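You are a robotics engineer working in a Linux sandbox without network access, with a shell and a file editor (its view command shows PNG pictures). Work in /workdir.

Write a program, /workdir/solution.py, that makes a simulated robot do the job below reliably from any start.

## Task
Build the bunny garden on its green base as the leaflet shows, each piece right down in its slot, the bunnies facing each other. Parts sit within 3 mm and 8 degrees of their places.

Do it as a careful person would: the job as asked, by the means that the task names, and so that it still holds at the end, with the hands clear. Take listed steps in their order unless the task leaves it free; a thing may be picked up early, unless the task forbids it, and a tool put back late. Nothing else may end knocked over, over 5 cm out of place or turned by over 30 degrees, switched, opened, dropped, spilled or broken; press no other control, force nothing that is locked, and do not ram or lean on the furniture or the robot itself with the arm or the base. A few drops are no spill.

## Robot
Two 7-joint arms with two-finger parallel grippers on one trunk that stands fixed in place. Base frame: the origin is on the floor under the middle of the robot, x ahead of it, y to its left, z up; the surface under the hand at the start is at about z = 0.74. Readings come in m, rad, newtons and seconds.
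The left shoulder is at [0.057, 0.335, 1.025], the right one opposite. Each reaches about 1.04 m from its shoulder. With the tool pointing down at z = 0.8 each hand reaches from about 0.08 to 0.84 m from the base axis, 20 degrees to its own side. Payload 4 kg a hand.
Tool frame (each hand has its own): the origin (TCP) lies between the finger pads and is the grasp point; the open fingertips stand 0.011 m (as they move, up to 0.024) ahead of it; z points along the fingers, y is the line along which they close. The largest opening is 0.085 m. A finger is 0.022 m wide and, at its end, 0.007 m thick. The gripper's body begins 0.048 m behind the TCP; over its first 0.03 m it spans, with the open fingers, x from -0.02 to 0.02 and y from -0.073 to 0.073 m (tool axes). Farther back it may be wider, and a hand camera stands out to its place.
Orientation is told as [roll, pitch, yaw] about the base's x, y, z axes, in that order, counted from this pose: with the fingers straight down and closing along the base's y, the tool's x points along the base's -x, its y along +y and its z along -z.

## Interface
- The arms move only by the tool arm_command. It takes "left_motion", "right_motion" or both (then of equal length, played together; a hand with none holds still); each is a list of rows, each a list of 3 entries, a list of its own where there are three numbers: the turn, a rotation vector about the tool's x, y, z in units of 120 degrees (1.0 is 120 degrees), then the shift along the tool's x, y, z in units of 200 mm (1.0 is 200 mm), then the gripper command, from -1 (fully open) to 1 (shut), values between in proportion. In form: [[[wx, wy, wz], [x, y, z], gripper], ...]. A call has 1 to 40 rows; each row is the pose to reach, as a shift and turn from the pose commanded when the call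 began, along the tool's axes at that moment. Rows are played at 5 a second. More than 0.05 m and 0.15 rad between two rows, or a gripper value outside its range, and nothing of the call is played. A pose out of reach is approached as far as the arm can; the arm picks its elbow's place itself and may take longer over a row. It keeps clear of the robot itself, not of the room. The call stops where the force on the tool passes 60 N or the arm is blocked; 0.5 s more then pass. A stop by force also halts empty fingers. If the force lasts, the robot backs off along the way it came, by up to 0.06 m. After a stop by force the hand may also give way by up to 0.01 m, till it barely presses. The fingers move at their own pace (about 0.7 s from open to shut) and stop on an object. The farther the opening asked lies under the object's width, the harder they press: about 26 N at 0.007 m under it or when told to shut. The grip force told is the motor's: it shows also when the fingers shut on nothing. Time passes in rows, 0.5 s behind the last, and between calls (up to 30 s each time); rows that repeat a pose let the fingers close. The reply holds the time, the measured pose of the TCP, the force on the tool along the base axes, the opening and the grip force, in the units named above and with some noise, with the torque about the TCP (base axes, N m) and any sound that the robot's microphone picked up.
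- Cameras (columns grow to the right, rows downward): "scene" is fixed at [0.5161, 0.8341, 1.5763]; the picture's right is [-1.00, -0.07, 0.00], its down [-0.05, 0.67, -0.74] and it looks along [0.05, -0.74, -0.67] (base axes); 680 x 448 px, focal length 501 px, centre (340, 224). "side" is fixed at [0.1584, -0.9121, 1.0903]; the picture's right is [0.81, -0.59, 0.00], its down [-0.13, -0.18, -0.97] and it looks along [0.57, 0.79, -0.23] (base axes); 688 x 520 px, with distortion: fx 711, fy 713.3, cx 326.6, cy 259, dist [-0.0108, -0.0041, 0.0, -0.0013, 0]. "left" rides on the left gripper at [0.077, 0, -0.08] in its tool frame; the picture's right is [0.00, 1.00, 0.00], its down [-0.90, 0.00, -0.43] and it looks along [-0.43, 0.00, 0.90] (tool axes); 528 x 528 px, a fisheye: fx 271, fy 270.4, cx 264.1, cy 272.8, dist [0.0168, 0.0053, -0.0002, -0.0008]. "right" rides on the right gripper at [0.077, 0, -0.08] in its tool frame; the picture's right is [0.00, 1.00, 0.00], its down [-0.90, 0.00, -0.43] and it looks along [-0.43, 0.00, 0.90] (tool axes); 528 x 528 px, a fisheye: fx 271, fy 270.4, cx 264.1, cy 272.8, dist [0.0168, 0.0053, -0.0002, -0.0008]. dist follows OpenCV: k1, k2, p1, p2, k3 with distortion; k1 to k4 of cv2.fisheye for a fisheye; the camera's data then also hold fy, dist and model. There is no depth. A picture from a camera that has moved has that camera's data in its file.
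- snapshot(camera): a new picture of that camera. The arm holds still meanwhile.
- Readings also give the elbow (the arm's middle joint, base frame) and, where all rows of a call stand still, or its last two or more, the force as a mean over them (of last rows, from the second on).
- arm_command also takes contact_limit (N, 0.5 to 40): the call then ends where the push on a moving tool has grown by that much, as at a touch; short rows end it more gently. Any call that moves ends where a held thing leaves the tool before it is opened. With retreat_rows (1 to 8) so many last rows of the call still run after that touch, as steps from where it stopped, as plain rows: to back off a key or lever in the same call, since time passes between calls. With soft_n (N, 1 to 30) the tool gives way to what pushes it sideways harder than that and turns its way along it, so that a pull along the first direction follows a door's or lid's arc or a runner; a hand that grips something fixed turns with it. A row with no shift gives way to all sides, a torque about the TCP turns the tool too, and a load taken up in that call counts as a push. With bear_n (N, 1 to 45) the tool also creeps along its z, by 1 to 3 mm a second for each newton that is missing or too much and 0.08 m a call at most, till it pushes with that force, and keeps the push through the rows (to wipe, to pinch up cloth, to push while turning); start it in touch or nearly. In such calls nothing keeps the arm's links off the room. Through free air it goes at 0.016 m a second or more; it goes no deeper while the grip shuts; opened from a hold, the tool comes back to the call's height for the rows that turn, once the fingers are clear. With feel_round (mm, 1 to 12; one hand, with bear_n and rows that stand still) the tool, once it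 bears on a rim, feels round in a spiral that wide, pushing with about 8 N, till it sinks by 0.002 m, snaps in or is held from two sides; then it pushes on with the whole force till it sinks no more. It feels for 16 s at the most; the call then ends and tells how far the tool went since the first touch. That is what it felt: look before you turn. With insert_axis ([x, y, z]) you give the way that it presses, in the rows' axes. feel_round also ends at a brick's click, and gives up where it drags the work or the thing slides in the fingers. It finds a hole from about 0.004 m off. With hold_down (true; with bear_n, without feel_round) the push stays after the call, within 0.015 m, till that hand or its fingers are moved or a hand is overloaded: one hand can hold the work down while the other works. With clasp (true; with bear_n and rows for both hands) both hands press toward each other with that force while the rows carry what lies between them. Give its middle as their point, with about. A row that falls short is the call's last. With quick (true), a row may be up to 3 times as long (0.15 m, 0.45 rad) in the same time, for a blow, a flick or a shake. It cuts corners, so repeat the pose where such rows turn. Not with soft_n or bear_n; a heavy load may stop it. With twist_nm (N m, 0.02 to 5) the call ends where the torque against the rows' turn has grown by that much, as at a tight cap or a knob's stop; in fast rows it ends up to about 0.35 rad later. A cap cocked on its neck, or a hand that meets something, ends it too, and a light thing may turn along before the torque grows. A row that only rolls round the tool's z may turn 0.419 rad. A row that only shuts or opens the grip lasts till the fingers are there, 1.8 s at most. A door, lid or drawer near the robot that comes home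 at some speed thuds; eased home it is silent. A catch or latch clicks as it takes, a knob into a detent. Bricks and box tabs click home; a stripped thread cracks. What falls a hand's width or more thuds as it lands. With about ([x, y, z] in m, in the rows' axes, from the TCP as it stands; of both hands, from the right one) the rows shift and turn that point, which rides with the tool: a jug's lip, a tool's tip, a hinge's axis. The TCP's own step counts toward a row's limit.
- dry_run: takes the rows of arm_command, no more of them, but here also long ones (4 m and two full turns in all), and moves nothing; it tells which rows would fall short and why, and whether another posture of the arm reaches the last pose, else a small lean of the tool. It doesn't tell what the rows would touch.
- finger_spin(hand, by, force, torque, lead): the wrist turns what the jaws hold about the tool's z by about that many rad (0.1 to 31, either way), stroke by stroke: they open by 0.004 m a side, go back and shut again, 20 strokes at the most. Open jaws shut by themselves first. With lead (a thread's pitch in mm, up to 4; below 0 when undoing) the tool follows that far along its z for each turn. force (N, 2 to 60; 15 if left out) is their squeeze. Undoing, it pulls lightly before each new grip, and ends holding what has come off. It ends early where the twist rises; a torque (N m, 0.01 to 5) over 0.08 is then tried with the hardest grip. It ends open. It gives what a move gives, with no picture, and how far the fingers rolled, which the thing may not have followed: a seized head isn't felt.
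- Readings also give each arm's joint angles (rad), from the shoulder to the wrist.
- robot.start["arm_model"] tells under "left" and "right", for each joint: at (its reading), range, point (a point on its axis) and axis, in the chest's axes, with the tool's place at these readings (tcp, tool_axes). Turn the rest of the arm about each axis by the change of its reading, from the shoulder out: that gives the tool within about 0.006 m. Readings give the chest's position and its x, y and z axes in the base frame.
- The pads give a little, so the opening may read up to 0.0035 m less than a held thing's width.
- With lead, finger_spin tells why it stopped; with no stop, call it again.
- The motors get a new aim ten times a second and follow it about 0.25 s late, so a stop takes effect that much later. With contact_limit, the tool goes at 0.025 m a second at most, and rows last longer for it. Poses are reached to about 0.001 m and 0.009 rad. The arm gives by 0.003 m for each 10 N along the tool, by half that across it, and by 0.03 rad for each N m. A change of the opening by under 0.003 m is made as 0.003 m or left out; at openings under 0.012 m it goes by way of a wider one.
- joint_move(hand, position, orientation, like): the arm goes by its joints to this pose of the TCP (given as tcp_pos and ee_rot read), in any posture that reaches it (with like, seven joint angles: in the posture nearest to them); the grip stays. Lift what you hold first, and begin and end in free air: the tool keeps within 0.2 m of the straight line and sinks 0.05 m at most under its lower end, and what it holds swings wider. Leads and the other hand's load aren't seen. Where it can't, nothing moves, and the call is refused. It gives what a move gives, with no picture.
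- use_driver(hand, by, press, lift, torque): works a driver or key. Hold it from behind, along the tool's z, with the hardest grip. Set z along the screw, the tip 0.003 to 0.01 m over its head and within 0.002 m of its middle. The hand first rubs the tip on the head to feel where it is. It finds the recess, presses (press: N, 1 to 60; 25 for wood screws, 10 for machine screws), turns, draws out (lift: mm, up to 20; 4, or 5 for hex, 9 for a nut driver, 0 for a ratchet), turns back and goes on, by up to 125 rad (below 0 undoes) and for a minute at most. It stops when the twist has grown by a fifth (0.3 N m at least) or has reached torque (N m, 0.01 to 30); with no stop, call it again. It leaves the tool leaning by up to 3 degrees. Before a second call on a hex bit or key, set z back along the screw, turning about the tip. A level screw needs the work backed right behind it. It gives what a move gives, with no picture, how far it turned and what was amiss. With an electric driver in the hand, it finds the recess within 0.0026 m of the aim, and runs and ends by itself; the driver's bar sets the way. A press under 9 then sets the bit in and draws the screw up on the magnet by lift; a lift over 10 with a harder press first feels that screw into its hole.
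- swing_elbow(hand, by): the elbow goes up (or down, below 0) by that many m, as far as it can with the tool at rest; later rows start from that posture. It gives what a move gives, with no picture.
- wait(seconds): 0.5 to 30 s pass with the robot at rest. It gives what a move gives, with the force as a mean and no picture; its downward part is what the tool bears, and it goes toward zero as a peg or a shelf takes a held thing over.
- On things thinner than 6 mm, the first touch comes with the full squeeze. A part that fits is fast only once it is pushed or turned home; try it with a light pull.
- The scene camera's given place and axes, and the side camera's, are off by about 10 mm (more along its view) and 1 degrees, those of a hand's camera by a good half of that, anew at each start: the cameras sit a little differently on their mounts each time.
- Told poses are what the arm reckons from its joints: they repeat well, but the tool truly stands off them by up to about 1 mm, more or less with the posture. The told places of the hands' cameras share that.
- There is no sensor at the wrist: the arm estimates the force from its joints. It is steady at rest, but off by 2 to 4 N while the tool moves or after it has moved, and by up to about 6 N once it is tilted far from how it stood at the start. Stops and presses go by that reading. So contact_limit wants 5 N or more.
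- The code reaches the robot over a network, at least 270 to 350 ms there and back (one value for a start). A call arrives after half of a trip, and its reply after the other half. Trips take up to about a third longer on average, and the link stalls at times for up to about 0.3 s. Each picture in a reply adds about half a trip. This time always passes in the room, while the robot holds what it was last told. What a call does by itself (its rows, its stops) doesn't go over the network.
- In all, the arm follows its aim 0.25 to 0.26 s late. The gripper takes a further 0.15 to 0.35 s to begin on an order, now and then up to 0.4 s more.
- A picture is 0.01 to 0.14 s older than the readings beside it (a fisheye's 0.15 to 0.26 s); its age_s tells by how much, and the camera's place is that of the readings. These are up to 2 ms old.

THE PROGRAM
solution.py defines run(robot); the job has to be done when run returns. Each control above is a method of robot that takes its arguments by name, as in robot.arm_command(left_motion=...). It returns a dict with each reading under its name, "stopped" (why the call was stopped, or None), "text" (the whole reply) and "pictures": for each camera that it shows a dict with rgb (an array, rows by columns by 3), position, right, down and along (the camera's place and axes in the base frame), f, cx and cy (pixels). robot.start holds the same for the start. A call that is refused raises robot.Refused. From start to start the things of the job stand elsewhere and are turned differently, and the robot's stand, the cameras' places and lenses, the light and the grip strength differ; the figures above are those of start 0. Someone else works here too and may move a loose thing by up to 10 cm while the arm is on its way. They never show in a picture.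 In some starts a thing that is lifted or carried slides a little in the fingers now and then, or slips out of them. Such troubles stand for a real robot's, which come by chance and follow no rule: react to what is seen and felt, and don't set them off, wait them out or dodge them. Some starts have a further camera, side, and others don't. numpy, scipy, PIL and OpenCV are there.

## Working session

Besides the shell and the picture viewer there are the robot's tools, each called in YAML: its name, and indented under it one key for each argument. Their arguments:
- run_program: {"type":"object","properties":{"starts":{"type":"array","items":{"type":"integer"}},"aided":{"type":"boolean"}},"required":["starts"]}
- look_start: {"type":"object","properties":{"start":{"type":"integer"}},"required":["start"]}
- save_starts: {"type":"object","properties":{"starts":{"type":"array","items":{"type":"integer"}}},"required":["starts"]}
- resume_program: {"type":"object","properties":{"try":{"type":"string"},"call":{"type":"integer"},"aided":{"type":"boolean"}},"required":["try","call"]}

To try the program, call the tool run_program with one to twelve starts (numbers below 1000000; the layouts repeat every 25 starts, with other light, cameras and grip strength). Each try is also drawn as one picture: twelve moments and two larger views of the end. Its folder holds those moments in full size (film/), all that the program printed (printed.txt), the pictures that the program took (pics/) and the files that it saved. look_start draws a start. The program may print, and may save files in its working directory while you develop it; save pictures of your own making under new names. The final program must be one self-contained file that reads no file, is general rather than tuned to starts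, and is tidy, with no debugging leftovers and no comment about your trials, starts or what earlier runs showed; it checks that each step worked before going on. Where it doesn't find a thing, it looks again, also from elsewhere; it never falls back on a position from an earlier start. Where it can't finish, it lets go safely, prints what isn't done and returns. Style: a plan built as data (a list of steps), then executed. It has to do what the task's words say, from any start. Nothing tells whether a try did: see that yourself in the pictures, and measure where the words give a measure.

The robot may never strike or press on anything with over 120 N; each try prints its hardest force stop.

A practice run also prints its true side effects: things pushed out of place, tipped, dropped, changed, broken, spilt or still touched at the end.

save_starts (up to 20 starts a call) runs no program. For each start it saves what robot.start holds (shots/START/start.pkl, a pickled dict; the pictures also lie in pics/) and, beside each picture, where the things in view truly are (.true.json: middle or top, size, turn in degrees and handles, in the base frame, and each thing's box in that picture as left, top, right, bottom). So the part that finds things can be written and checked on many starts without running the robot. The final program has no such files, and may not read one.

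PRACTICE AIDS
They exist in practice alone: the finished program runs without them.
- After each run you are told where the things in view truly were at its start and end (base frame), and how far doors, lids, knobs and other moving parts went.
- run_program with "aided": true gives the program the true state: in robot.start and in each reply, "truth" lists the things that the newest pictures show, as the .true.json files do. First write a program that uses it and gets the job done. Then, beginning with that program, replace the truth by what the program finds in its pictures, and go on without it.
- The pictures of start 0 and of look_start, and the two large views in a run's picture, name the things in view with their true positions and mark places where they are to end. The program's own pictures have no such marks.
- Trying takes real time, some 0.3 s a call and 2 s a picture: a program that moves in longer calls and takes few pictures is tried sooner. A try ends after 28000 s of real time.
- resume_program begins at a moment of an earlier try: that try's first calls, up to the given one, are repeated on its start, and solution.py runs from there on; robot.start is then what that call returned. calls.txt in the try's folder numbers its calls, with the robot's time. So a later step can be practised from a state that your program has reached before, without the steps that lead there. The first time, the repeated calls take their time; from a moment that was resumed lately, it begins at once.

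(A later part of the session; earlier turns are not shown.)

```bash
cd /workdir && ls && cat src/1_geometry.py && cat src/2_shapes.py
```

```text
dev
pics
runs
shots
solution.py
src
start0
summ.py
view
"""Builds the bunny garden on its green base, in the order of the leaflet.

The hand cameras are calibrated on the base, every thing is found by fitting its outline to
the pictures, and each piece is moved with a grasp that is planned for reach and clearance.
"""
from dataclasses import dataclass
from functools import cached_property, lru_cache

import cv2
import numpy as np
from scipy import ndimage
from scipy.optimize import least_squares
from scipy.spatial import ConvexHull, cKDTree
from scipy.spatial.transform import Rotation

MM = 0.001
DEG = np.pi / 180
X, Y, Z = np.eye(3)
TABLE_Z = 0.74


# ---------------------------------------------------------------- geometry

def unit(v):
    return v / np.maximum(np.linalg.norm(v, axis=-1, keepdims=True), 1e-12)


def dot(a, b):
    return (a * b).sum(-1)


def pose(position=(0, 0, 0), rotation=np.eye(3)):
    matrix = np.eye(4)
    matrix[:3, :3], matrix[:3, 3] = rotation, position
    return matrix


def spin(vector):
    return Rotation.from_rotvec(vector).as_matrix()


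def spin_of(rotation):
    return Rotation.from_matrix(rotation).as_rotvec()


def flat_pose(x, y, z, yaw=0.0):
    return pose((x, y, z), spin(Z * yaw))


def inverse(matrix):
    return pose(-matrix[:3, 3] @ matrix[:3, :3], matrix[:3, :3].T)


def carry(matrix, points):
    return points @ matrix[:3, :3].T + matrix[:3, 3]


def shifted(matrix, shift):
    return pose(matrix[:3, 3] + shift, matrix[:3, :3])


def turned(matrix, vector, about):
    """The pose after a turn (a rotation vector in the outer frame) about a point."""
    rotation = spin(vector)
    return pose(about + rotation @ (matrix[:3, 3] - about), rotation @ matrix[:3, :3])


def blend(a, b, share):
    turn = spin_of(b[:3, :3] @ a[:3, :3].T)
    return pose(a[:3, 3] + (b[:3, 3] - a[:3, 3]) * share, spin(turn * share) @ a[:3, :3])


def apart(a, b):
    """Distance and angle between two poses."""
    cosine = (np.trace(a[:3, :3].T @ b[:3, :3]) - 1) / 2
    return np.linalg.norm(a[:3, 3] - b[:3, 3]), np.arccos(np.clip(cosine, -1, 1))


def turn_between(a, b):
    """The smallest turn that takes one direction to another."""
    axis = np.cross(a, b)
    return unit(axis) * np.arctan2(np.linalg.norm(axis), a @ b)


def tilt_of(matrix):
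    return np.arccos(np.clip(matrix[2, 2], -1, 1))


def yaw_of(matrix):
    return np.arctan2(matrix[1, 0] - matrix[0, 1], matrix[0, 0] + matrix[1, 1])


def ramp(value, zero, one):
    return np.clip((value - zero) / (one - zero), 0, 1)


# ---------------------------------------------------------------- shapes (sizes in mm)

class Solid:
    """A convex lump of one colour."""

    def __init__(self, corners, colour):
        self.colour = colour
        self.hull = ConvexHull(np.array(corners, float) * MM)
        self.corners = self.hull.points[self.hull.vertices]
        self.planes = np.unique(self.hull.equations.round(6), axis=0).astype(np.float32)
        self.middle = (self.corners.min(0) + self.corners.max(0)) / 2
        self.radius = np.linalg.norm(self.corners - self.middle, axis=1).max()

    def outside(self, points):
        return (points @ self.planes[:, :3].T + self.planes[:, 3]).max(-1)

    def edges(self):
        """Each edge as its two ends and the normals of its two faces."""
        hull = self.hull
        for face, others in enumerate(hull.neighbors):
            for corner, other in enumerate(others):
                normals = hull.equations[[face, other], :3]
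                if other > face and normals[0] @ normals[1] < 0.9999:
                    yield (*hull.points[np.delete(hull.simplices[face], corner)], *normals)

    @cached_property
    def wires(self):
        """The corners, and points along the long edges."""
        lines = [np.linspace(a, b, int(np.linalg.norm(b - a) / (8 * MM)) + 2)[1:-1] for a, b, *_ in self.edges()]
        return np.vstack([self.corners, *lines])

    def skin(self, step):
        for a, b, c in self.hull.points[self.hull.simplices]:
            count = int(max(np.linalg.norm([b - a, c - a, c - b], axis=1)) / step) + 1
            u, v = np.mgrid[:count + 1, :count + 1].reshape(2, -1) / count
            yield (a + np.outer(u, b - a) + np.outer(v, c - a))[u + v < 1.001]

    def entry(self, origin, rays):
        """How far each ray goes until it meets the solid."""
        offset = self.middle - origin
        distance = np.full(len(rays), np.inf)
        near = rays @ offset > np.sqrt(max(offset @ offset - self.radius ** 2, 0))
        if near.any():
            slope = rays[near].astype(np.float32) @ self.planes[:, :3].T + 1e-12
            cross = -(self.planes[:, :3] @ origin + self.planes[:, 3]).astype(np.float32) / slope
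            enter = np.where(slope < 0, cross, -np.inf).max(1)
            leave = np.where(slope > 0, cross, np.inf).min(1)
            distance[near] = np.where((enter < leave) & (enter > 0), enter, np.inf)
        return distance


class Shape:
    """Solids, and marks (outline, colour round it) on the level top of the first solid."""

    def __init__(self, solids, marks=(), step=3.0):
        self.solids, self.marks, self.step = solids, marks, step * MM
        self.corners = np.vstack([solid.corners for solid in solids])
        self.middle = (self.corners.min(0) + self.corners.max(0)) / 2
        self.radius = np.linalg.norm(self.corners - self.middle, axis=1).max()

    def outside(self, points):
        return np.min([solid.outside(points) for solid in self.solids], axis=0)

    @cached_property
    def cloud(self):
        points = np.vstack([part for solid in self.solids for part in solid.skin(self.step * 0.7)])
        points = np.vstack([self.corners, points])
        points = points[self.outside(points) > -0.3 * MM]
        return points[np.unique(np.floor(points / (self.step * 0.8)), axis=0, return_index=True)[1]]

    @cached_property
    def edges(self):
        """Points along all edges: place, stretch, the normals of both faces, colour, is a mark."""
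        lines = [(*edge, solid.colour, False) for solid in self.solids for edge in solid.edges()]
        top = self.solids[0].corners[:, 2].max()
        for outline, colour in self.marks:
            ring = np.c_[np.array(outline) * MM, np.full(len(outline), top)]
            for a, b in zip(ring, np.roll(ring, -1, axis=0)):
                lines.append((a, b, Z, unit(np.cross(Z, b - a)), colour, True))
        rows = []
        for a, b, *rest in lines:
            count = int(np.linalg.norm(b - a) / self.step) + 1
            rows += [(a + (b - a) * (k + 0.5) / count, (b - a) / count, *rest) for k in range(count)]
        place, stretch, first, second, colour, mark = map(np.array, zip(*rows))
        bare = np.all([self.outside(place + 0.3 * MM * normal) > 0 for normal in (first, second)], axis=0)
        return [column[bare | mark] for column in (place, stretch, first, second, colour, mark)]


def circle(x, y, radius, count=20):
    angles = np.arange(count) * 2 * np.pi / count
    return np.c_[x + radius * np.cos(angles), y + radius * np.sin(angles)]


def oblong(x, y, length, width, cut=0.0):
    """A counter-clockwise rectangle, perhaps with its corners cut off."""
    a, b = length / 2, width / 2
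    half = [(a, cut - b), (a, b - cut), (a - cut, b), (cut - a, b)] if cut else [(a, -b), (a, b)]
    return np.vstack([half, -np.array(half)]) + (x, y)


def prism(outline, low, high, colour):
    return Solid([(x, y, z) for x, y in outline for z in (low, high)], colour)


def board(outline, colour, thickness=6):
    return Solid([(x, y, z) for x, z in outline for y in (-thickness / 2, thickness / 2)], colour)


def lathe(profile, colour):
    return Solid([(x, y, z) for radius, z in profile for x, y in circle(0, 0, radius * 1.01, 16)], colour)


def blob(middle, radii, colour):
    rings = [(x, y, np.sin(a)) for a in np.arange(-75, 76, 25) * DEG for x, y in circle(0, 0, np.cos(a), 12)]
    return Solid(np.array(rings) * radii * 1.02 + middle, colour)


def mirrored(outline):
    return [np.array(outline, float) * (side, 1) for side in (1, -1)]


def wall_shape(colour):
    return Shape([board(np.vstack(mirrored([(30.5, 0), (32, 1.5), (32, 52), (0, 80)])), colour)])


def fence_shape():
    picket = np.vstack(mirrored([(7, 10), (7, 48.5), (0, 58)]))
    outlines = [oblong(0, 9, 98, 18), oblong(0, 38, 96, 8)] + [picket + (x, 0) for x in range(-42, 43, 21)]
    return Shape([board(outline, 'white') for outline in outlines])


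def tree_shape(colour, foot, joint):
    """A tree half; joint is the range of heights in which its two sides hang together."""
    crown = circle(0, 93.5, 19.5, 32)
    side = [[(3.9, 0), (foot - 1.5, 0), (foot, 1.5), (foot, 12), (12, 24), (3.9, 24)], oblong(7.95, 55, 8.1, 66),
            circle(19.5, 57, 14, 24), np.maximum(circle(18.5, 74, 16, 24), (3.9, 0)),
            np.maximum(crown[crown[:, 0] > 3], (3.9, 0))]
    outlines = [half for outline in side for half in mirrored(outline)]
    return Shape([board(outline, colour) for outline in outlines + [oblong(0, np.mean(joint), 9, np.ptp(joint))]])


def roof_shape():
    slabs = [board(half, 'red', 66) for half in mirrored([(0, 0), (41, -36), (43, -33.7), (0, 4)])]
    blocks = [board(half, 'wood', 38) for half in mirrored([(9.5, -8), (23, -19.8), (20.4, -22.5), (7, -10.8)])]
    return Shape(slabs + [board(oblong(0, 9, 12, 18), 'white', 66)] + blocks)


def bunny_shape(colour):
    lumps = [((2.5, 0, 20.5), (14, 10.8, 11)), ((-9.5, 0, 33.5), (9, 8, 8)), ((-2.5, -2, 45), (3, 2.5, 6.5)),
             ((1.5, 2, 42), (5, 2.8, 3.2)), ((-7, 0, 16.5), (6, 9.5, 4.5))]
    return Shape([blob(*lump, colour) for lump in lumps] + [prism(oblong(0, 0, 44, 28, 6), 0, 12, 'wood')])


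def carrot_shape():
    root = lathe([(5, 9.5), (7.6, 19), (9, 27), (9, 32), (8, 36), (5, 38.5)], 'orange')
    leaf = lathe([(2, 38), (4.6, 45), (5.3, 50), (4.6, 55), (2, 58.5)], 'green')
    return Shape([root, lathe([(4, 0), (5, 1), (5, 10)], 'orange'), leaf], step=2.5)


def egg_shape():
    shell = lathe([(5, 11.5), (9.3, 15.5), (12, 21), (12.9, 27), (12.2, 33), (9.8, 39), (6.3, 43.3), (2, 45.5)], 'purple')
    return Shape([shell, lathe([(10, 0), (11, 1), (11, 12)], 'wood')], step=2.5)


def base_shape():
    slots = [oblong(x, 75, 100, 8) for x in (-55, 55)] + [oblong(x, 11, 8, 100) for x in (-116, 116)]
    slots += [oblong(-58, y, 66, 8) for y in (1, 47)] + [circle(6, 21, 12)]
    slots += [oblong(-50, -30, 46, 30, 6.6), oblong(68, -55, 46, 30, 6.6)]
    cross = np.array([(21, -4), (21, 4), (4, 4), (4, 16), (-4, 16), (-4, 4)])
    slots.append(np.vstack([cross, -cross]) + (62, 25))
    holes = [(circle(x, -65, 6, 12), 'soil') for x in (-90, -57, -24, 9)]
    lawn = prism(oblong(0, 0, 250, 170, 1.5), 19.9, 20, 'lawn')
    return Shape([lawn, prism(oblong(0, 0, 250, 170, 1.5), 0, 19.9, 'wood')], [(s, 'lawn') for s in slots] + holes, step=4)


SHAPES = {
    'door': wall_shape('pink'),
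    'window': wall_shape('blue'),
    'roof': roof_shape(),
    'green tree': tree_shape('green', 20, (0, 57.5)),
    'pink tree': tree_shape('pink', 15, (58.5, 113)),
    'egg': egg_shape(),
    'black bunny': bunny_shape('black'),
    'beige bunny': bunny_shape('beige'),
    'fence': fence_shape(),
    'carrot': carrot_shape(),
    'base': base_shape(),
    'rack': Shape([prism(oblong(0, 0, 250, 200, 5), 0, 9, 'wood'), prism(oblong(70, 44.5, 62, 71), 9, 18, 'wood')], step=5),
    'tray': Shape([prism(oblong(0, 0, 220, 200, 5), 0, 9, 'wood')], step=5),
    'leaflet': Shape([Solid([(x, y, z) for x, z in ((0, 0), (146, 258), (148, 257), (2, 0)) for y in (-210, 210)],
                            'paper')], step=8),
}
FLAT = ('door', 'window', 'green tree', 'pink tree', 'fence')
ROUND = ('carrot', 'egg')
BUNNIES = ('black bunny', 'beige bunny')
FIXTURES = ('base', 'rack', 'tray', 'leaflet')
BASE_HEIGHT, BOARD_HEIGHT, SLOT_DEPTH = 20 * MM, 9 * MM, 10 * MM
RACK_SLOTS = [(kind, flat_pose(70 * MM, y * MM, 2 * MM)) for kind, y in zip(FLAT, (-66, -22, 22, 66))]
RACK_SLOTS += [('fence', flat_pose(-64 * MM, y * MM, 2 * MM)) for y in (-66, -22, 22, 66)]


def fingertip(gap):
    """How far the fingertips stand ahead of the TCP at an opening."""
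    return np.sqrt(0.0572 ** 2 - (gap / 2 - 0.0053) ** 2) - 0.0328


@lru_cache(maxsize=None)
def hand_shape(gap_mm):
    """The gripper with its wrist and camera, in the tool frame."""
    a, tip = gap_mm / 2, fingertip(gap_mm * MM) / MM
    knuckle = (65 + a / 5, -67 - a * a / 90)
    fingers = [(11, [(a, tip), (a + 6.5, tip), (a + 6.5, tip - 38), (a, tip - 38)]),
               (11, [(a + 6, tip - 6.5), (a + 12, tip - 7), (a + 13, tip - 38), (a + 6, tip - 38)]),
               (14, [(a + 0.5, tip - 38), (a + 13, tip - 33), (a + 31, tip - 42), (a + 34, tip - 49), (a + 3, tip - 52)]),
               (19, [(a + 3, tip - 52), (a + 34, tip - 49), knuckle, (knuckle[0] - 8, knuckle[1] - 14), (10, -80), (9, -48)])]
    solids = [Solid([(x, y, z) for y, z in half for x in (-width, width)], 'hand')
              for width, outline in fingers for half in mirrored(outline)]
    solids += [Solid([(x, y, z) for y, z in np.vstack(mirrored([(24, -46), (43, -80), (40, -100)])) for x in (-20, 20)], 'hand'),
               prism(circle(0, 0, 40, 12), -200, -96, 'hand'), prism(circle(0, 0, 48, 12), -360, -200, 'hand'),
               prism(oblong(-43, 0, 28, 42), -123, -79, 'hand'), prism(oblong(56, 0, 52, 100), -166, -136, 'hand'),
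               Solid([(x, y, z) for x, z in ((38, -127), (101, -103), (91, -79), (63, -92)) for y in (-17, 17)], 'hand')]
    return Shape(solids, step=6)


@dataclass(eq=False)
class Thing:
    kind: str
    pose: np.ndarray
    shape: Shape = None

    def __post_init__(self):
        self.shape = self.shape or SHAPES[self.kind]

    @property
    def middle(self):
        return carry(self.pose, self.shape.middle)
```

```bash
cd /workdir && cat src/3_vision.py && cat src/4_scene.py
```

```text
# ---------------------------------------------------------------- pictures

# Hue (degrees), saturation and brightness (the table's is 1): each rises over the first pair and falls over the second.
ANY = (-2, -1, 998, 999)
COLOURS = {
    'lawn': ((70, 85, 130, 145), (.10, .20, .75, .9), (.1, .2, 9, 10)),
    'green': ((80, 95, 160, 175), (.25, .42, 9, 10), (.05, .12, 9, 10)),
    'soil': ((2, 10, 30, 38), (.15, .25, .65, .8), (.3, .45, 9, 10)),
    'red': ((-22, -12, 12, 18), (.25, .42, 9, 10), (.1, .2, 9, 10)),
    'pink': ((-65, -48, -2, 10), (.05, .13, .7, .85), (.15, .3, 9, 10)),
    'blue': ((170, 185, 225, 240), (.12, .25, 9, 10), (.12, .25, 9, 10)),
    'purple': ((240, 255, 300, 315), (.08, .17, 9, 10), (.12, .25, 9, 10)),
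    'orange': ((10, 18, 40, 48), (.55, .72, 9, 10), (.2, .4, 9, 10)),
    'wood': ((18, 28, 52, 66), (.08, .17, .8, .95), (.1, .25, 9, 10)),
    'beige': ((10, 20, 40, 50), (.10, .2, .68, .82), (.15, .3, 9, 10)),
    'black': (ANY, ANY, (-2, -1, .38, .62)),
    'white': (ANY, (-2, -1, .17, .3), (.3, .5, 9, 10)),
    'paper': (ANY, (-2, -1, .1, .2), (.95, 1.15, 9, 10)),
    'table': (ANY, (-2, -1, .1, .17), (.45, .6, 9, 10)),
}
ALIKE = {'wood': ('beige',), 'beige': ('wood',), 'white': ('paper', 'table'), 'green': ('lawn',), 'lawn': ('green',)}


def look_up(image, pixels):
    grid = pixels.reshape(-1, pixels.shape[-2], 2).astype(np.float32)
    values = cv2.remap(image, grid, None, cv2.INTER_LINEAR, borderMode=cv2.BORDER_REPLICATE)
    return values.reshape(pixels.shape[:-1] + image.shape[2:])


class Shot:
    """A picture of a hand camera; mount is the true camera's pose in the frame of the told one."""

    def __init__(self, picture, tool, gap, mount):
        self.lens = picture
        axes = np.stack([picture['right'], picture['down'], picture['along']], axis=1)
        self.told = pose(picture['position'], Rotation.from_matrix(axes).as_matrix())
        self.tool, self.camera = tool, self.told @ mount
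        self.hand = Thing('hand', tool, Shape(hand_shape(round(gap / MM)).solids[:9]))
        self.maps = {}
        rgb = np.asarray(picture['rgb'], np.float32)
        self.image = cv2.GaussianBlur(rgb / self.table_colour(rgb), (0, 0), 0.6)

    def table_colour(self, rgb):
        grid = np.mgrid[0.5:0.85:0.01, -0.55:0.55:0.01, TABLE_Z:TABLE_Z + 0.5].reshape(3, -1).T
        pixels = self.project(grid)
        colours = look_up(rgb, pixels)[self.in_view(pixels)]
        grey = colours[(np.ptp(colours, axis=1) < 0.18 * colours.max(1)) & (colours.min(1) > 60) & (colours.max(1) < 250)]
        return np.median(grey, axis=0) if len(grey) > 40 else np.float32([160, 160, 160])

    def project(self, points):
        local = (points - self.camera[:3, 3]) @ self.camera[:3, :3]
        across = np.maximum(np.hypot(local[..., 0], local[..., 1]), 1e-9)
        angle = np.minimum(np.arctan2(across, local[..., 2]), 1.5)
        scale = angle * np.polyval([*self.lens['dist'][::-1], 1], angle ** 2) / across
        return local[..., :2] * scale[..., None] * (self.lens['f'], self.lens['fy']) + (self.lens['cx'], self.lens['cy'])

    def gradient(self, points):
        """Pixels per metre that the points move along each axis."""
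        return (self.project(points[..., None, :] + np.eye(3) * 1e-5) - self.project(points)[..., None, :]) / 1e-5

    def in_view(self, pixels):
        rows, columns = self.lens['rgb'].shape[:2]
        radius = np.hypot(pixels[..., 0] - self.lens['cx'], pixels[..., 1] - self.lens['cy'])
        return (radius < 1.07 * self.lens['f']) & np.all((pixels > 4) & (pixels < (columns - 5, rows - 5)), axis=-1)

    def likeness(self, colour):
        """How well each pixel fits a colour, from 0 to 1."""
        if colour not in self.maps:
            hue, saturation, value = cv2.split(cv2.cvtColor(self.image, cv2.COLOR_RGB2HSV))
            windows = COLOURS[colour]
            if windows[0] != ANY:
                middle = np.mean(windows[0])
                hue = (hue - middle + 180) % 360 + middle - 180
            fits = [ramp(v, a, b) * ramp(v, d, c) for v, (a, b, c, d) in zip((hue, saturation, value), windows)]
            self.maps[colour] = np.prod(fits, axis=0).astype(np.float32)
        return self.maps[colour]

    def cast(self, points, things):
        """Along the line of sight to each point: how much nearer the first thing is, its colour and its index."""
        origin = self.camera[:3, 3]
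        rays = unit(points - origin)
        nearest, colours, owners = np.full(len(rays), 9.0), np.full(len(rays), 'table', 'U6'), np.full(len(rays), -1)
        for index, thing in enumerate(things):
            offset = thing.middle - origin
            near = np.flatnonzero(rays @ offset > np.sqrt(max(offset @ offset - thing.shape.radius ** 2, 0)))
            local = carry(inverse(thing.pose), origin), rays[near] @ thing.pose[:3, :3]
            for solid in thing.shape.solids if len(near) else ():
                distance = solid.entry(*local)
                first = distance < nearest[near]
                hit = near[first]
                nearest[hit], colours[hit], owners[hit] = distance[first], solid.colour, index
        return np.linalg.norm(points - origin, axis=1) - nearest, colours, owners

    def cover(self, things):
        """The pixels that these things take up."""
        mask = np.zeros(self.image.shape[:2], np.uint8)
        for thing in things:
            for solid in thing.shape.solids:
                pixels = self.project(carry(thing.pose, solid.wires)).round().astype(np.int32)
                cv2.fillConvexPoly(mask, cv2.convexHull(pixels), 1)
        return cv2.dilate(mask, np.ones((7, 7), np.uint8))

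    @cached_property
    def unblocked(self):
        pixels = np.indices(self.image.shape[:2])[::-1].transpose(1, 2, 0)
        return (self.in_view(pixels) & (self.cover([self.hand]) == 0)).astype(np.float32)


class Outline:
    """The edges of a thing that a shot should show, as points with outward normals."""

    def __init__(self, shot, thing, others):
        place, stretch, first, second, colour, mark = thing.shape.edges
        sight = unit(carry(inverse(thing.pose), shot.camera[:3, 3]) - place)
        facing = np.stack([dot(first, sight), dot(second, sight)])
        rim = ~mark & (facing[0] * facing[1] < 0)
        crease = ~mark & (facing.min(0) > 0.15) & (dot(first, second) < 0.3)
        keep = rim | crease | mark & (facing[0] > 0.2)
        across = np.cross(stretch, sight)[keep]
        outward = unit(across) * np.sign(dot(across, np.where(mark[:, None], second, first + second)[keep]))[:, None]
        points, outward = carry(thing.pose, place[keep]), outward @ thing.pose[:3, :3].T
        pixel = np.linalg.norm(points - shot.camera[:3, 3], axis=1) / shot.lens['f']
        nudge = outward * pixel[:, None]
        probes = np.vstack([points, points - 1.5 * nudge, points + 1.5 * nudge, points - 4 * nudge, points + 4 * nudge])
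        cover, seen, owner = (part.reshape(5, -1) for part in shot.cast(probes, [thing, shot.hand, *others]))
        colour, rim, mark = colour[keep], rim[keep], mark[keep]
        clear = (cover[0] < 1.5 * MM) & ~((seen == 'hand') & (cover > 0)).any(0) & shot.in_view(shot.project(points))
        clear &= mark | (owner[1] == 0) & (seen[1] == colour) & ~(rim & (owner[2] == 0) & (seen[2] == colour))
        clear &= ~((colour == 'black') & (seen[2] == 'hand'))
        alike = np.array([out == own or out in ALIKE.get(own, ()) for own, out in zip(colour, seen[2])], bool)
        self.shot, self.points, self.colours = shot, points[clear], colour[clear]
        self.distinct = (mark | ~alike)[clear]
        self.weights = (np.linalg.norm(across, axis=1) / pixel * np.where(rim | mark, 1, 0.5))[clear]
        self.pixels, self.slopes = shot.project(self.points), shot.gradient(self.points)
        self.normals = unit(np.einsum('ni,nij->nj', outward[clear], self.slopes))

    def evidence(self, pixels, width):
        """How much the picture looks like these edges at the pixels (places by points by 2), from 0 to 1."""
        inner, outer = pixels - width * self.normals, pixels + width * self.normals
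        step = np.linalg.norm(look_up(self.shot.image, outer) - look_up(self.shot.image, inner), axis=-1)
        score = step ** 2 / (step ** 2 + 0.12 ** 2)
        for colour in np.unique(self.colours):
            chosen, likeness = self.colours == colour, self.shot.likeness(colour)
            score[:, chosen] *= look_up(likeness, inner[:, chosen]) * (
                1 - 0.85 * self.distinct[chosen] * look_up(likeness, outer[:, chosen]))
        return score

    def offsets(self, span):
        """How far out along its normal each edge is found, in pixels, and how clearly."""
        steps = np.arange(-span, span + 0.1, 0.5)
        pixels = self.pixels + steps[:, None, None] * self.normals
        slope = np.linalg.norm(look_up(self.shot.image, pixels + 0.7 * self.normals)
                               - look_up(self.shot.image, pixels - 0.7 * self.normals), axis=-1)
        peak = (slope[1:-1] >= slope[:-2]) & (slope[1:-1] > slope[2:])
        clarity = (self.evidence(pixels, 1.8) * ramp(slope, 0.02, 0.08))[1:-1] * peak
        best = (clarity * np.exp(-(steps[1:-1, None] / span) ** 2)).argmax(0)
        column = np.arange(len(best))
        before, at, after = (slope[best + k, column] for k in range(3))
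        fine = np.clip(0.25 * (before - after) / np.minimum(before - 2 * at + after, -1e-6), -0.25, 0.25)
        return steps[best + 1] + fine, clarity[best, column]


@dataclass
class Fit:
    pose: np.ndarray
    support: float
    length: float
    information: np.ndarray


def outlines_of(thing, shots, others):
    others = [other for other in others if other is not thing]
    outlines = [Outline(shot, thing, others) for shot in shots]
    return [outline for outline in outlines if len(outline.points) > 3]


def belief(shift, turn, axes=np.eye(3)):
    """The information matrix for these spreads (mm, degrees) along and about the axes."""
    spread = np.r_[np.ones(3) * shift * MM, np.ones(3) * turn * DEG]
    frame = np.kron(np.eye(2), axes)
    return frame @ np.diag(spread ** -2.0) @ frame.T


def refine(thing, shots, others, prior, spans=(6, 3, 2), anchor=None):
    """Fits the thing's pose to the edges in the shots; the prior holds it to the anchor pose."""
    trial = Thing(thing.kind, thing.pose, thing.shape)
    anchor = Thing(thing.kind, thing.pose if anchor is None else anchor, thing.shape)
    others = [other for other in others if other is not thing]
    for span in spans:
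        outlines = outlines_of(trial, shots, others)
        if not outlines:
            return Fit(trial.pose, 0.0, 0.0, prior)
        found, clarity = np.hstack([outline.offsets(span) for outline in outlines])
        weights = np.hstack([outline.weights for outline in outlines])
        pull = np.vstack([np.einsum('nij,nj->ni', outline.slopes, outline.normals) for outline in outlines])
        rows = np.c_[pull, np.cross(np.vstack([outline.points for outline in outlines]) - trial.middle, pull)]
        drift = np.r_[trial.middle - anchor.middle, spin_of(trial.pose[:3, :3] @ anchor.pose[:3, :3].T)]
        step = np.zeros(6)
        for scale in np.geomspace(span / 2, max(span / 6, 0.45), 5):
            trust = 0.5 * weights * clarity / (1 + ((found - rows @ step) / scale) ** 2) ** 2
            information = rows.T * trust @ rows + prior
            step = np.linalg.solve(information, rows.T @ (trust * found) - prior @ drift)
        trial.pose = shifted(turned(trial.pose, step[3:], trial.middle), step[:3])
    support = weights @ (clarity * np.exp(-((found - rows @ step) / 1.3) ** 2)) / weights.sum()
    return Fit(trial.pose, support, weights.sum(), information)


def shift_grid(level, upward, step):
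    axes = [np.arange(-round(span / step), round(span / step) + 1) * step * MM for span in (level, level, upward)]
    return np.stack(np.meshgrid(*axes), axis=-1).reshape(-1, 3)


def search(kind, poses, shifts, shots, others, width=2.2):
    """For each pose the shift at which the thing's outline fits best; the best first."""
    ranked = []
    for start in poses:
        total, length = np.zeros(len(shifts)), 20.0
        for outline in outlines_of(Thing(kind, start), shots, others):
            pixels = outline.pixels + (shifts @ outline.slopes).swapaxes(0, 1)
            total += outline.evidence(pixels, width) @ outline.weights
            length += outline.weights.sum()
        ranked.append((total.max() / length, shifted(start, shifts[total.argmax()])))
    return sorted(ranked, key=lambda entry: -entry[0])


# ---------------------------------------------------------------- finding things

CELL = 4 * MM
GRID = np.stack(np.meshgrid(np.arange(0.38, 1.08, CELL), np.arange(-0.72, 0.72, CELL), indexing='ij'), axis=-1)
MAIN_COLOUR = {kind: shape.solids[0].colour for kind, shape in SHAPES.items()}
LOOSE, ON_BOARD, UPRIGHT = belief(6, 12), belief((4, 4, 1), (0.15, 0.15, 3)), belief((3, 3, 0.5), (0.7, 0.7, 5))
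FOUND = 0.3


def top_view(shots, height, values):
    """A value per pixel, averaged over the shots on a level plane, and the number of shots that see each cell."""
    points = np.dstack([GRID, np.full(GRID.shape[:2], height)])
    total = count = 0
    for shot, value in zip(shots, values):
        pixels = shot.project(points)
        seen = look_up(shot.unblocked, pixels)
        total, count = total + seen * look_up(value, pixels), count + seen
    return total / (count + 0.2), count


def peaks(scores, count, spacing):
    """The cells of the highest scores that lie apart from each other."""
    rows, columns = np.nonzero((scores == ndimage.maximum_filter(scores, int(spacing / CELL))) & (scores > 0))
    order = np.argsort(-scores[rows, columns])[:count]
    return list(zip(rows[order], columns[order]))


def match_oblong(view, inner, outer, yaws, count):
    """Places and yaws at which the view is high in an inner rectangle and low in the rest of an outer one."""
    cells = np.stack(np.meshgrid(*[np.arange(-62, 63) * CELL / MM] * 2, indexing='ij'), axis=-1)
    scores = []
    for yaw in yaws:
        local = cells @ spin(Z * yaw)[:2, :2]
        within, around = (np.all(np.abs(local - box[:2]) < np.array(box[2:]) / 2, axis=-1) for box in (inner, outer))
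        around &= ~within
        kernel = within / within.sum() - around / around.sum()
        scores.append(cv2.filter2D(view, -1, kernel, borderType=cv2.BORDER_CONSTANT))
    best = np.argmax(scores, axis=0)
    return [flat_pose(*GRID[cell], TABLE_Z, yaws[best[cell]]) for cell in peaks(np.max(scores, axis=0), count, 0.15)]


def find_fixture(kind, shots, others, guesses=1):
    """The best fit of a board or of the leaflet."""
    colour = MAIN_COLOUR[kind]
    values = [shot.likeness(colour) for shot in shots]
    if kind == 'leaflet':
        view, _ = top_view(shots, TABLE_Z, values)
        starts = match_oblong(view, (8, 0, 16, 420), (0, 0, 32, 470), np.arange(-40, 41, 2) * DEG, 3)
    else:
        size = np.ptp(SHAPES[kind].solids[0].corners, axis=0) / MM
        view, _ = top_view(shots, SHAPES[kind].solids[0].corners[:, 2].max() + TABLE_Z, values)
        starts = match_oblong(view, (0, 0, *size[:2]), (0, 0, *size[:2] + 24), np.arange(0, 180, 3) * DEG, guesses)
    if kind == 'base':
        starts += [start @ flat_pose(0, 0, 0, np.pi) for start in starts]
    ranked = search(kind, starts, shift_grid(10, 0, 2.5), shots, others, width=3)
    fits = [refine(Thing(kind, start), shots, others, ON_BOARD, spans=(8, 4, 2)) for _, start in ranked]
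    return max(fits, key=lambda fit: fit.support * fit.length / (fit.length + 300), default=None)


def calibrate(shots, base):
    """The camera's mount, from views of the base; None if too few of them show it."""
    mount, level = np.eye(4), base.pose
    posture = np.linalg.inv(belief(0.35, 0.08))

    def as_pose(values):
        return pose(values[:3], spin(values[3:]))

    for attempt in range(3):
        views = []
        for shot in shots:
            shot.camera, start = shot.told @ mount, level
            if attempt == 0:
                start = search('base', [level], shift_grid(21, 18, 3), [shot], [], width=2.5)[0][1]
            fit = refine(Thing('base', start), [shot], [], belief(10, 2), spans=(6, 4, 2, 2) if attempt < 2 else (2, 2))
            if fit.support > 0.4 and fit.length > 700:
                weight = np.linalg.cholesky(np.linalg.inv(np.linalg.inv(fit.information) + posture)).T
                views.append((shot.told, inverse(shot.camera) @ fit.pose, weight))
        if len(views) < 3:
            return None

        def misfit(values):
            seat = level @ as_pose(values[6:])
            parts = [values[:3] / (8 * MM), values[3:6] / DEG, [(seat[2, 3] - TABLE_Z) / (0.3 * MM)], seat[:2, 2] / (0.1 * DEG)]
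            for told, seen, weight in views:
                placed = told @ as_pose(values[:6]) @ seen
                parts.append(weight @ np.r_[placed[:3, 3] - seat[:3, 3], spin_of(placed[:3, :3] @ seat[:3, :3].T)])
            return np.concatenate(parts)

        values = least_squares(misfit, np.zeros(12), x_scale=MM, loss='soft_l1', f_scale=2).x
        mount, level = as_pose(values[:6]), level @ as_pose(values[6:])
    for shot in shots:
        shot.camera = shot.told @ mount
    return mount


def resting_turns(kind):
    """Ways in which a piece may stand or lie, and for each the yaws that look different."""
    half, full = np.arange(0, 180, 15), np.arange(0, 360, 20)
    if kind in ROUND:
        ways = [(Z * 0, [0]), (Y * 90, full)]
    elif kind in BUNNIES:
        ways = [(axis, full) for axis in (Z * 0, X * 103, X * -103, X * 70, X * -70, Y * 100, Y * -95)]
    elif kind == 'roof':
        ways = [(Z * 0, half), (X * 90, full), (Y * 132, full)]
    else:
        ways = [(Z * 0, half), (X * 90, full), (X * 70, full)]
    return [spin(Z * yaw * DEG) @ spin(axis * DEG) for axis, yaws in ways for yaw in yaws]


def support_height(point, things):
    """The height of the table or the board under a point."""
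    height = TABLE_Z
    for thing in things:
        if thing.kind in ('base', 'rack', 'tray'):
            local = carry(inverse(thing.pose), point)
            for solid in thing.shape.solids:
                if solid.outside(np.r_[local[:2], solid.middle[2]]) < 0:
                    height = max(height, TABLE_Z + solid.corners[:, 2].max())
    return height


def nearest_shots(shots, point, count):
    seeing = [shot for shot in shots if look_up(shot.unblocked, shot.project(point[None]))[0] > 0.5]
    return sorted(seeing, key=lambda shot: np.linalg.norm(shot.camera[:3, 3] - point))[:count]


def standing_out(shot, colour):
    """Where a picture has the colour; beige counts only where it is redder or darker than the boards."""
    if colour != 'beige':
        return shot.likeness(colour)
    wood = shot.likeness('wood') * shot.unblocked * (shot.image[..., 0] > 1)
    shades = np.dstack([shot.image[..., 0], shot.image[..., 1] / (shot.image[..., 0] + 1e-3)])
    around = cv2.blur(shades * wood[..., None], (61, 61)) / (cv2.blur(wood, (61, 61))[..., None] + 1e-3)
    darker, redder = ramp(shades[..., 0] / (around[..., 0] + 1e-3), 0.93, 0.8), ramp(around[..., 1] - shades[..., 1], 0.01, 0.035)
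    return (shot.likeness('beige') * np.maximum(redder, 0.5 * darker)).astype(np.float32)


def colour_spots(kind, shots, things, count):
    """Points at which the shots agree on the piece's colour, and that no known thing accounts for."""
    colour = MAIN_COLOUR[kind]
    same = [t for t in things if t.kind == 'leaflet' or t.kind not in FIXTURES and MAIN_COLOUR[t.kind] in (colour, 'orange')]
    values = [standing_out(shot, colour) * (1 - shot.cover(same)) for shot in shots]
    heights = TABLE_Z + np.array([6, 18, 30, 42, 54]) * MM
    views = [ndimage.gaussian_filter(top_view(shots, height, values)[0], 1.2) for height in heights]
    table = ndimage.maximum_filter(top_view(shots, TABLE_Z, [shot.likeness('table') for shot in shots])[0], 61) > 0.7
    boards = ndimage.uniform_filter(top_view(shots, TABLE_Z, [shot.likeness('wood') for shot in shots])[0], 75) < 0.62
    scores = np.max(views, axis=0) * table * boards
    return [np.r_[GRID[cell], heights[np.argmax(views, axis=0)[cell]]] for cell in peaks(scores, count, 0.04) if scores[cell] > 0.12]


def settle(kind, fit, shots, things):
    """Fits a piece again as standing level on its support, where it nearly does."""
    foot = fit.pose[:3, 3] + SHAPES[kind].corners[:, 2].min() * Z
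    rise = support_height(foot, things) - foot[2]
    if kind == 'roof' or tilt_of(fit.pose) > 7 * DEG or abs(rise) > 2.5 * MM:
        return fit
    level = flat_pose(*fit.pose[:2, 3], fit.pose[2, 3] + rise, yaw_of(fit.pose))
    return refine(Thing(kind, level), shots, things, UPRIGHT, spans=(3, 2))


def fit_piece(kind, spot, shots, things):
    """The best fit of a piece whose colour was seen at a spot."""
    shots, shape = nearest_shots(shots, spot, 4), SHAPES[kind]
    others = [thing for thing in things if np.linalg.norm(thing.middle - spot) < thing.shape.radius + 0.1]
    heart = shape.cloud[shape.solids[0].outside(shape.cloud) < MM].mean(0) if kind in ROUND + BUNNIES else shape.middle
    starts = []
    for rotation in resting_turns(kind):
        position = spot - rotation @ heart
        position[2] = support_height(spot, things) - (shape.corners @ rotation[2]).min() - 2 * MM
        starts.append(pose(position, rotation))
    ranked = search(kind, starts, shift_grid(9 if kind in ROUND + BUNNIES else 21, 6, 3), shots[:3], others)
    fits = [refine(Thing(kind, start), shots, others, LOOSE, spans=(5, 3, 2)) for _, start in ranked[:6]]
    return settle(kind, max(fits, key=lambda fit: fit.support * fit.length / (fit.length + 60)), shots, others)


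def find_pieces(kind, count, shots, things):
    """Up to so many pieces of a kind that are not among the known things."""
    found = []
    for spot in colour_spots(kind, shots, things, count + 4):
        if len(found) < count and all(np.linalg.norm(piece.middle - spot) > 15 * MM for piece in found):
            fit = fit_piece(kind, spot, shots, things + found)
            piece = Thing(kind, fit.pose)
            alone = all(np.linalg.norm(piece.middle - other.middle) > 10 * MM for other in things + found)
            if fit.support > FOUND and fit.length > 100 and alone:
                found.append(piece)
    return found


def find_racked(rack, shots, things):
    """Turns the rack the way in which its pieces fit, and gives those that stand in it."""
    ways = []
    for way in (rack.pose, rack.pose @ flat_pose(0, 0, 0, np.pi)):
        rack.pose = way
        pieces = [Thing(kind, way @ slot) for kind, slot in RACK_SLOTS]
        fits = [refine(piece, nearest_shots(shots, piece.middle, 4), things + pieces,
                       belief((0.7, 0.7, 0.5), (3, 0.5, 0.7), way[:3, :3]), spans=(3, 2)) for piece in pieces]
        ways.append((sum(fit.support for fit in fits), way,
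                     [Thing(piece.kind, fit.pose) for piece, fit in zip(pieces, fits) if fit.support > FOUND * 0.7]))
    _, rack.pose, pieces = max(ways, key=lambda entry: entry[0])
    return pieces
```

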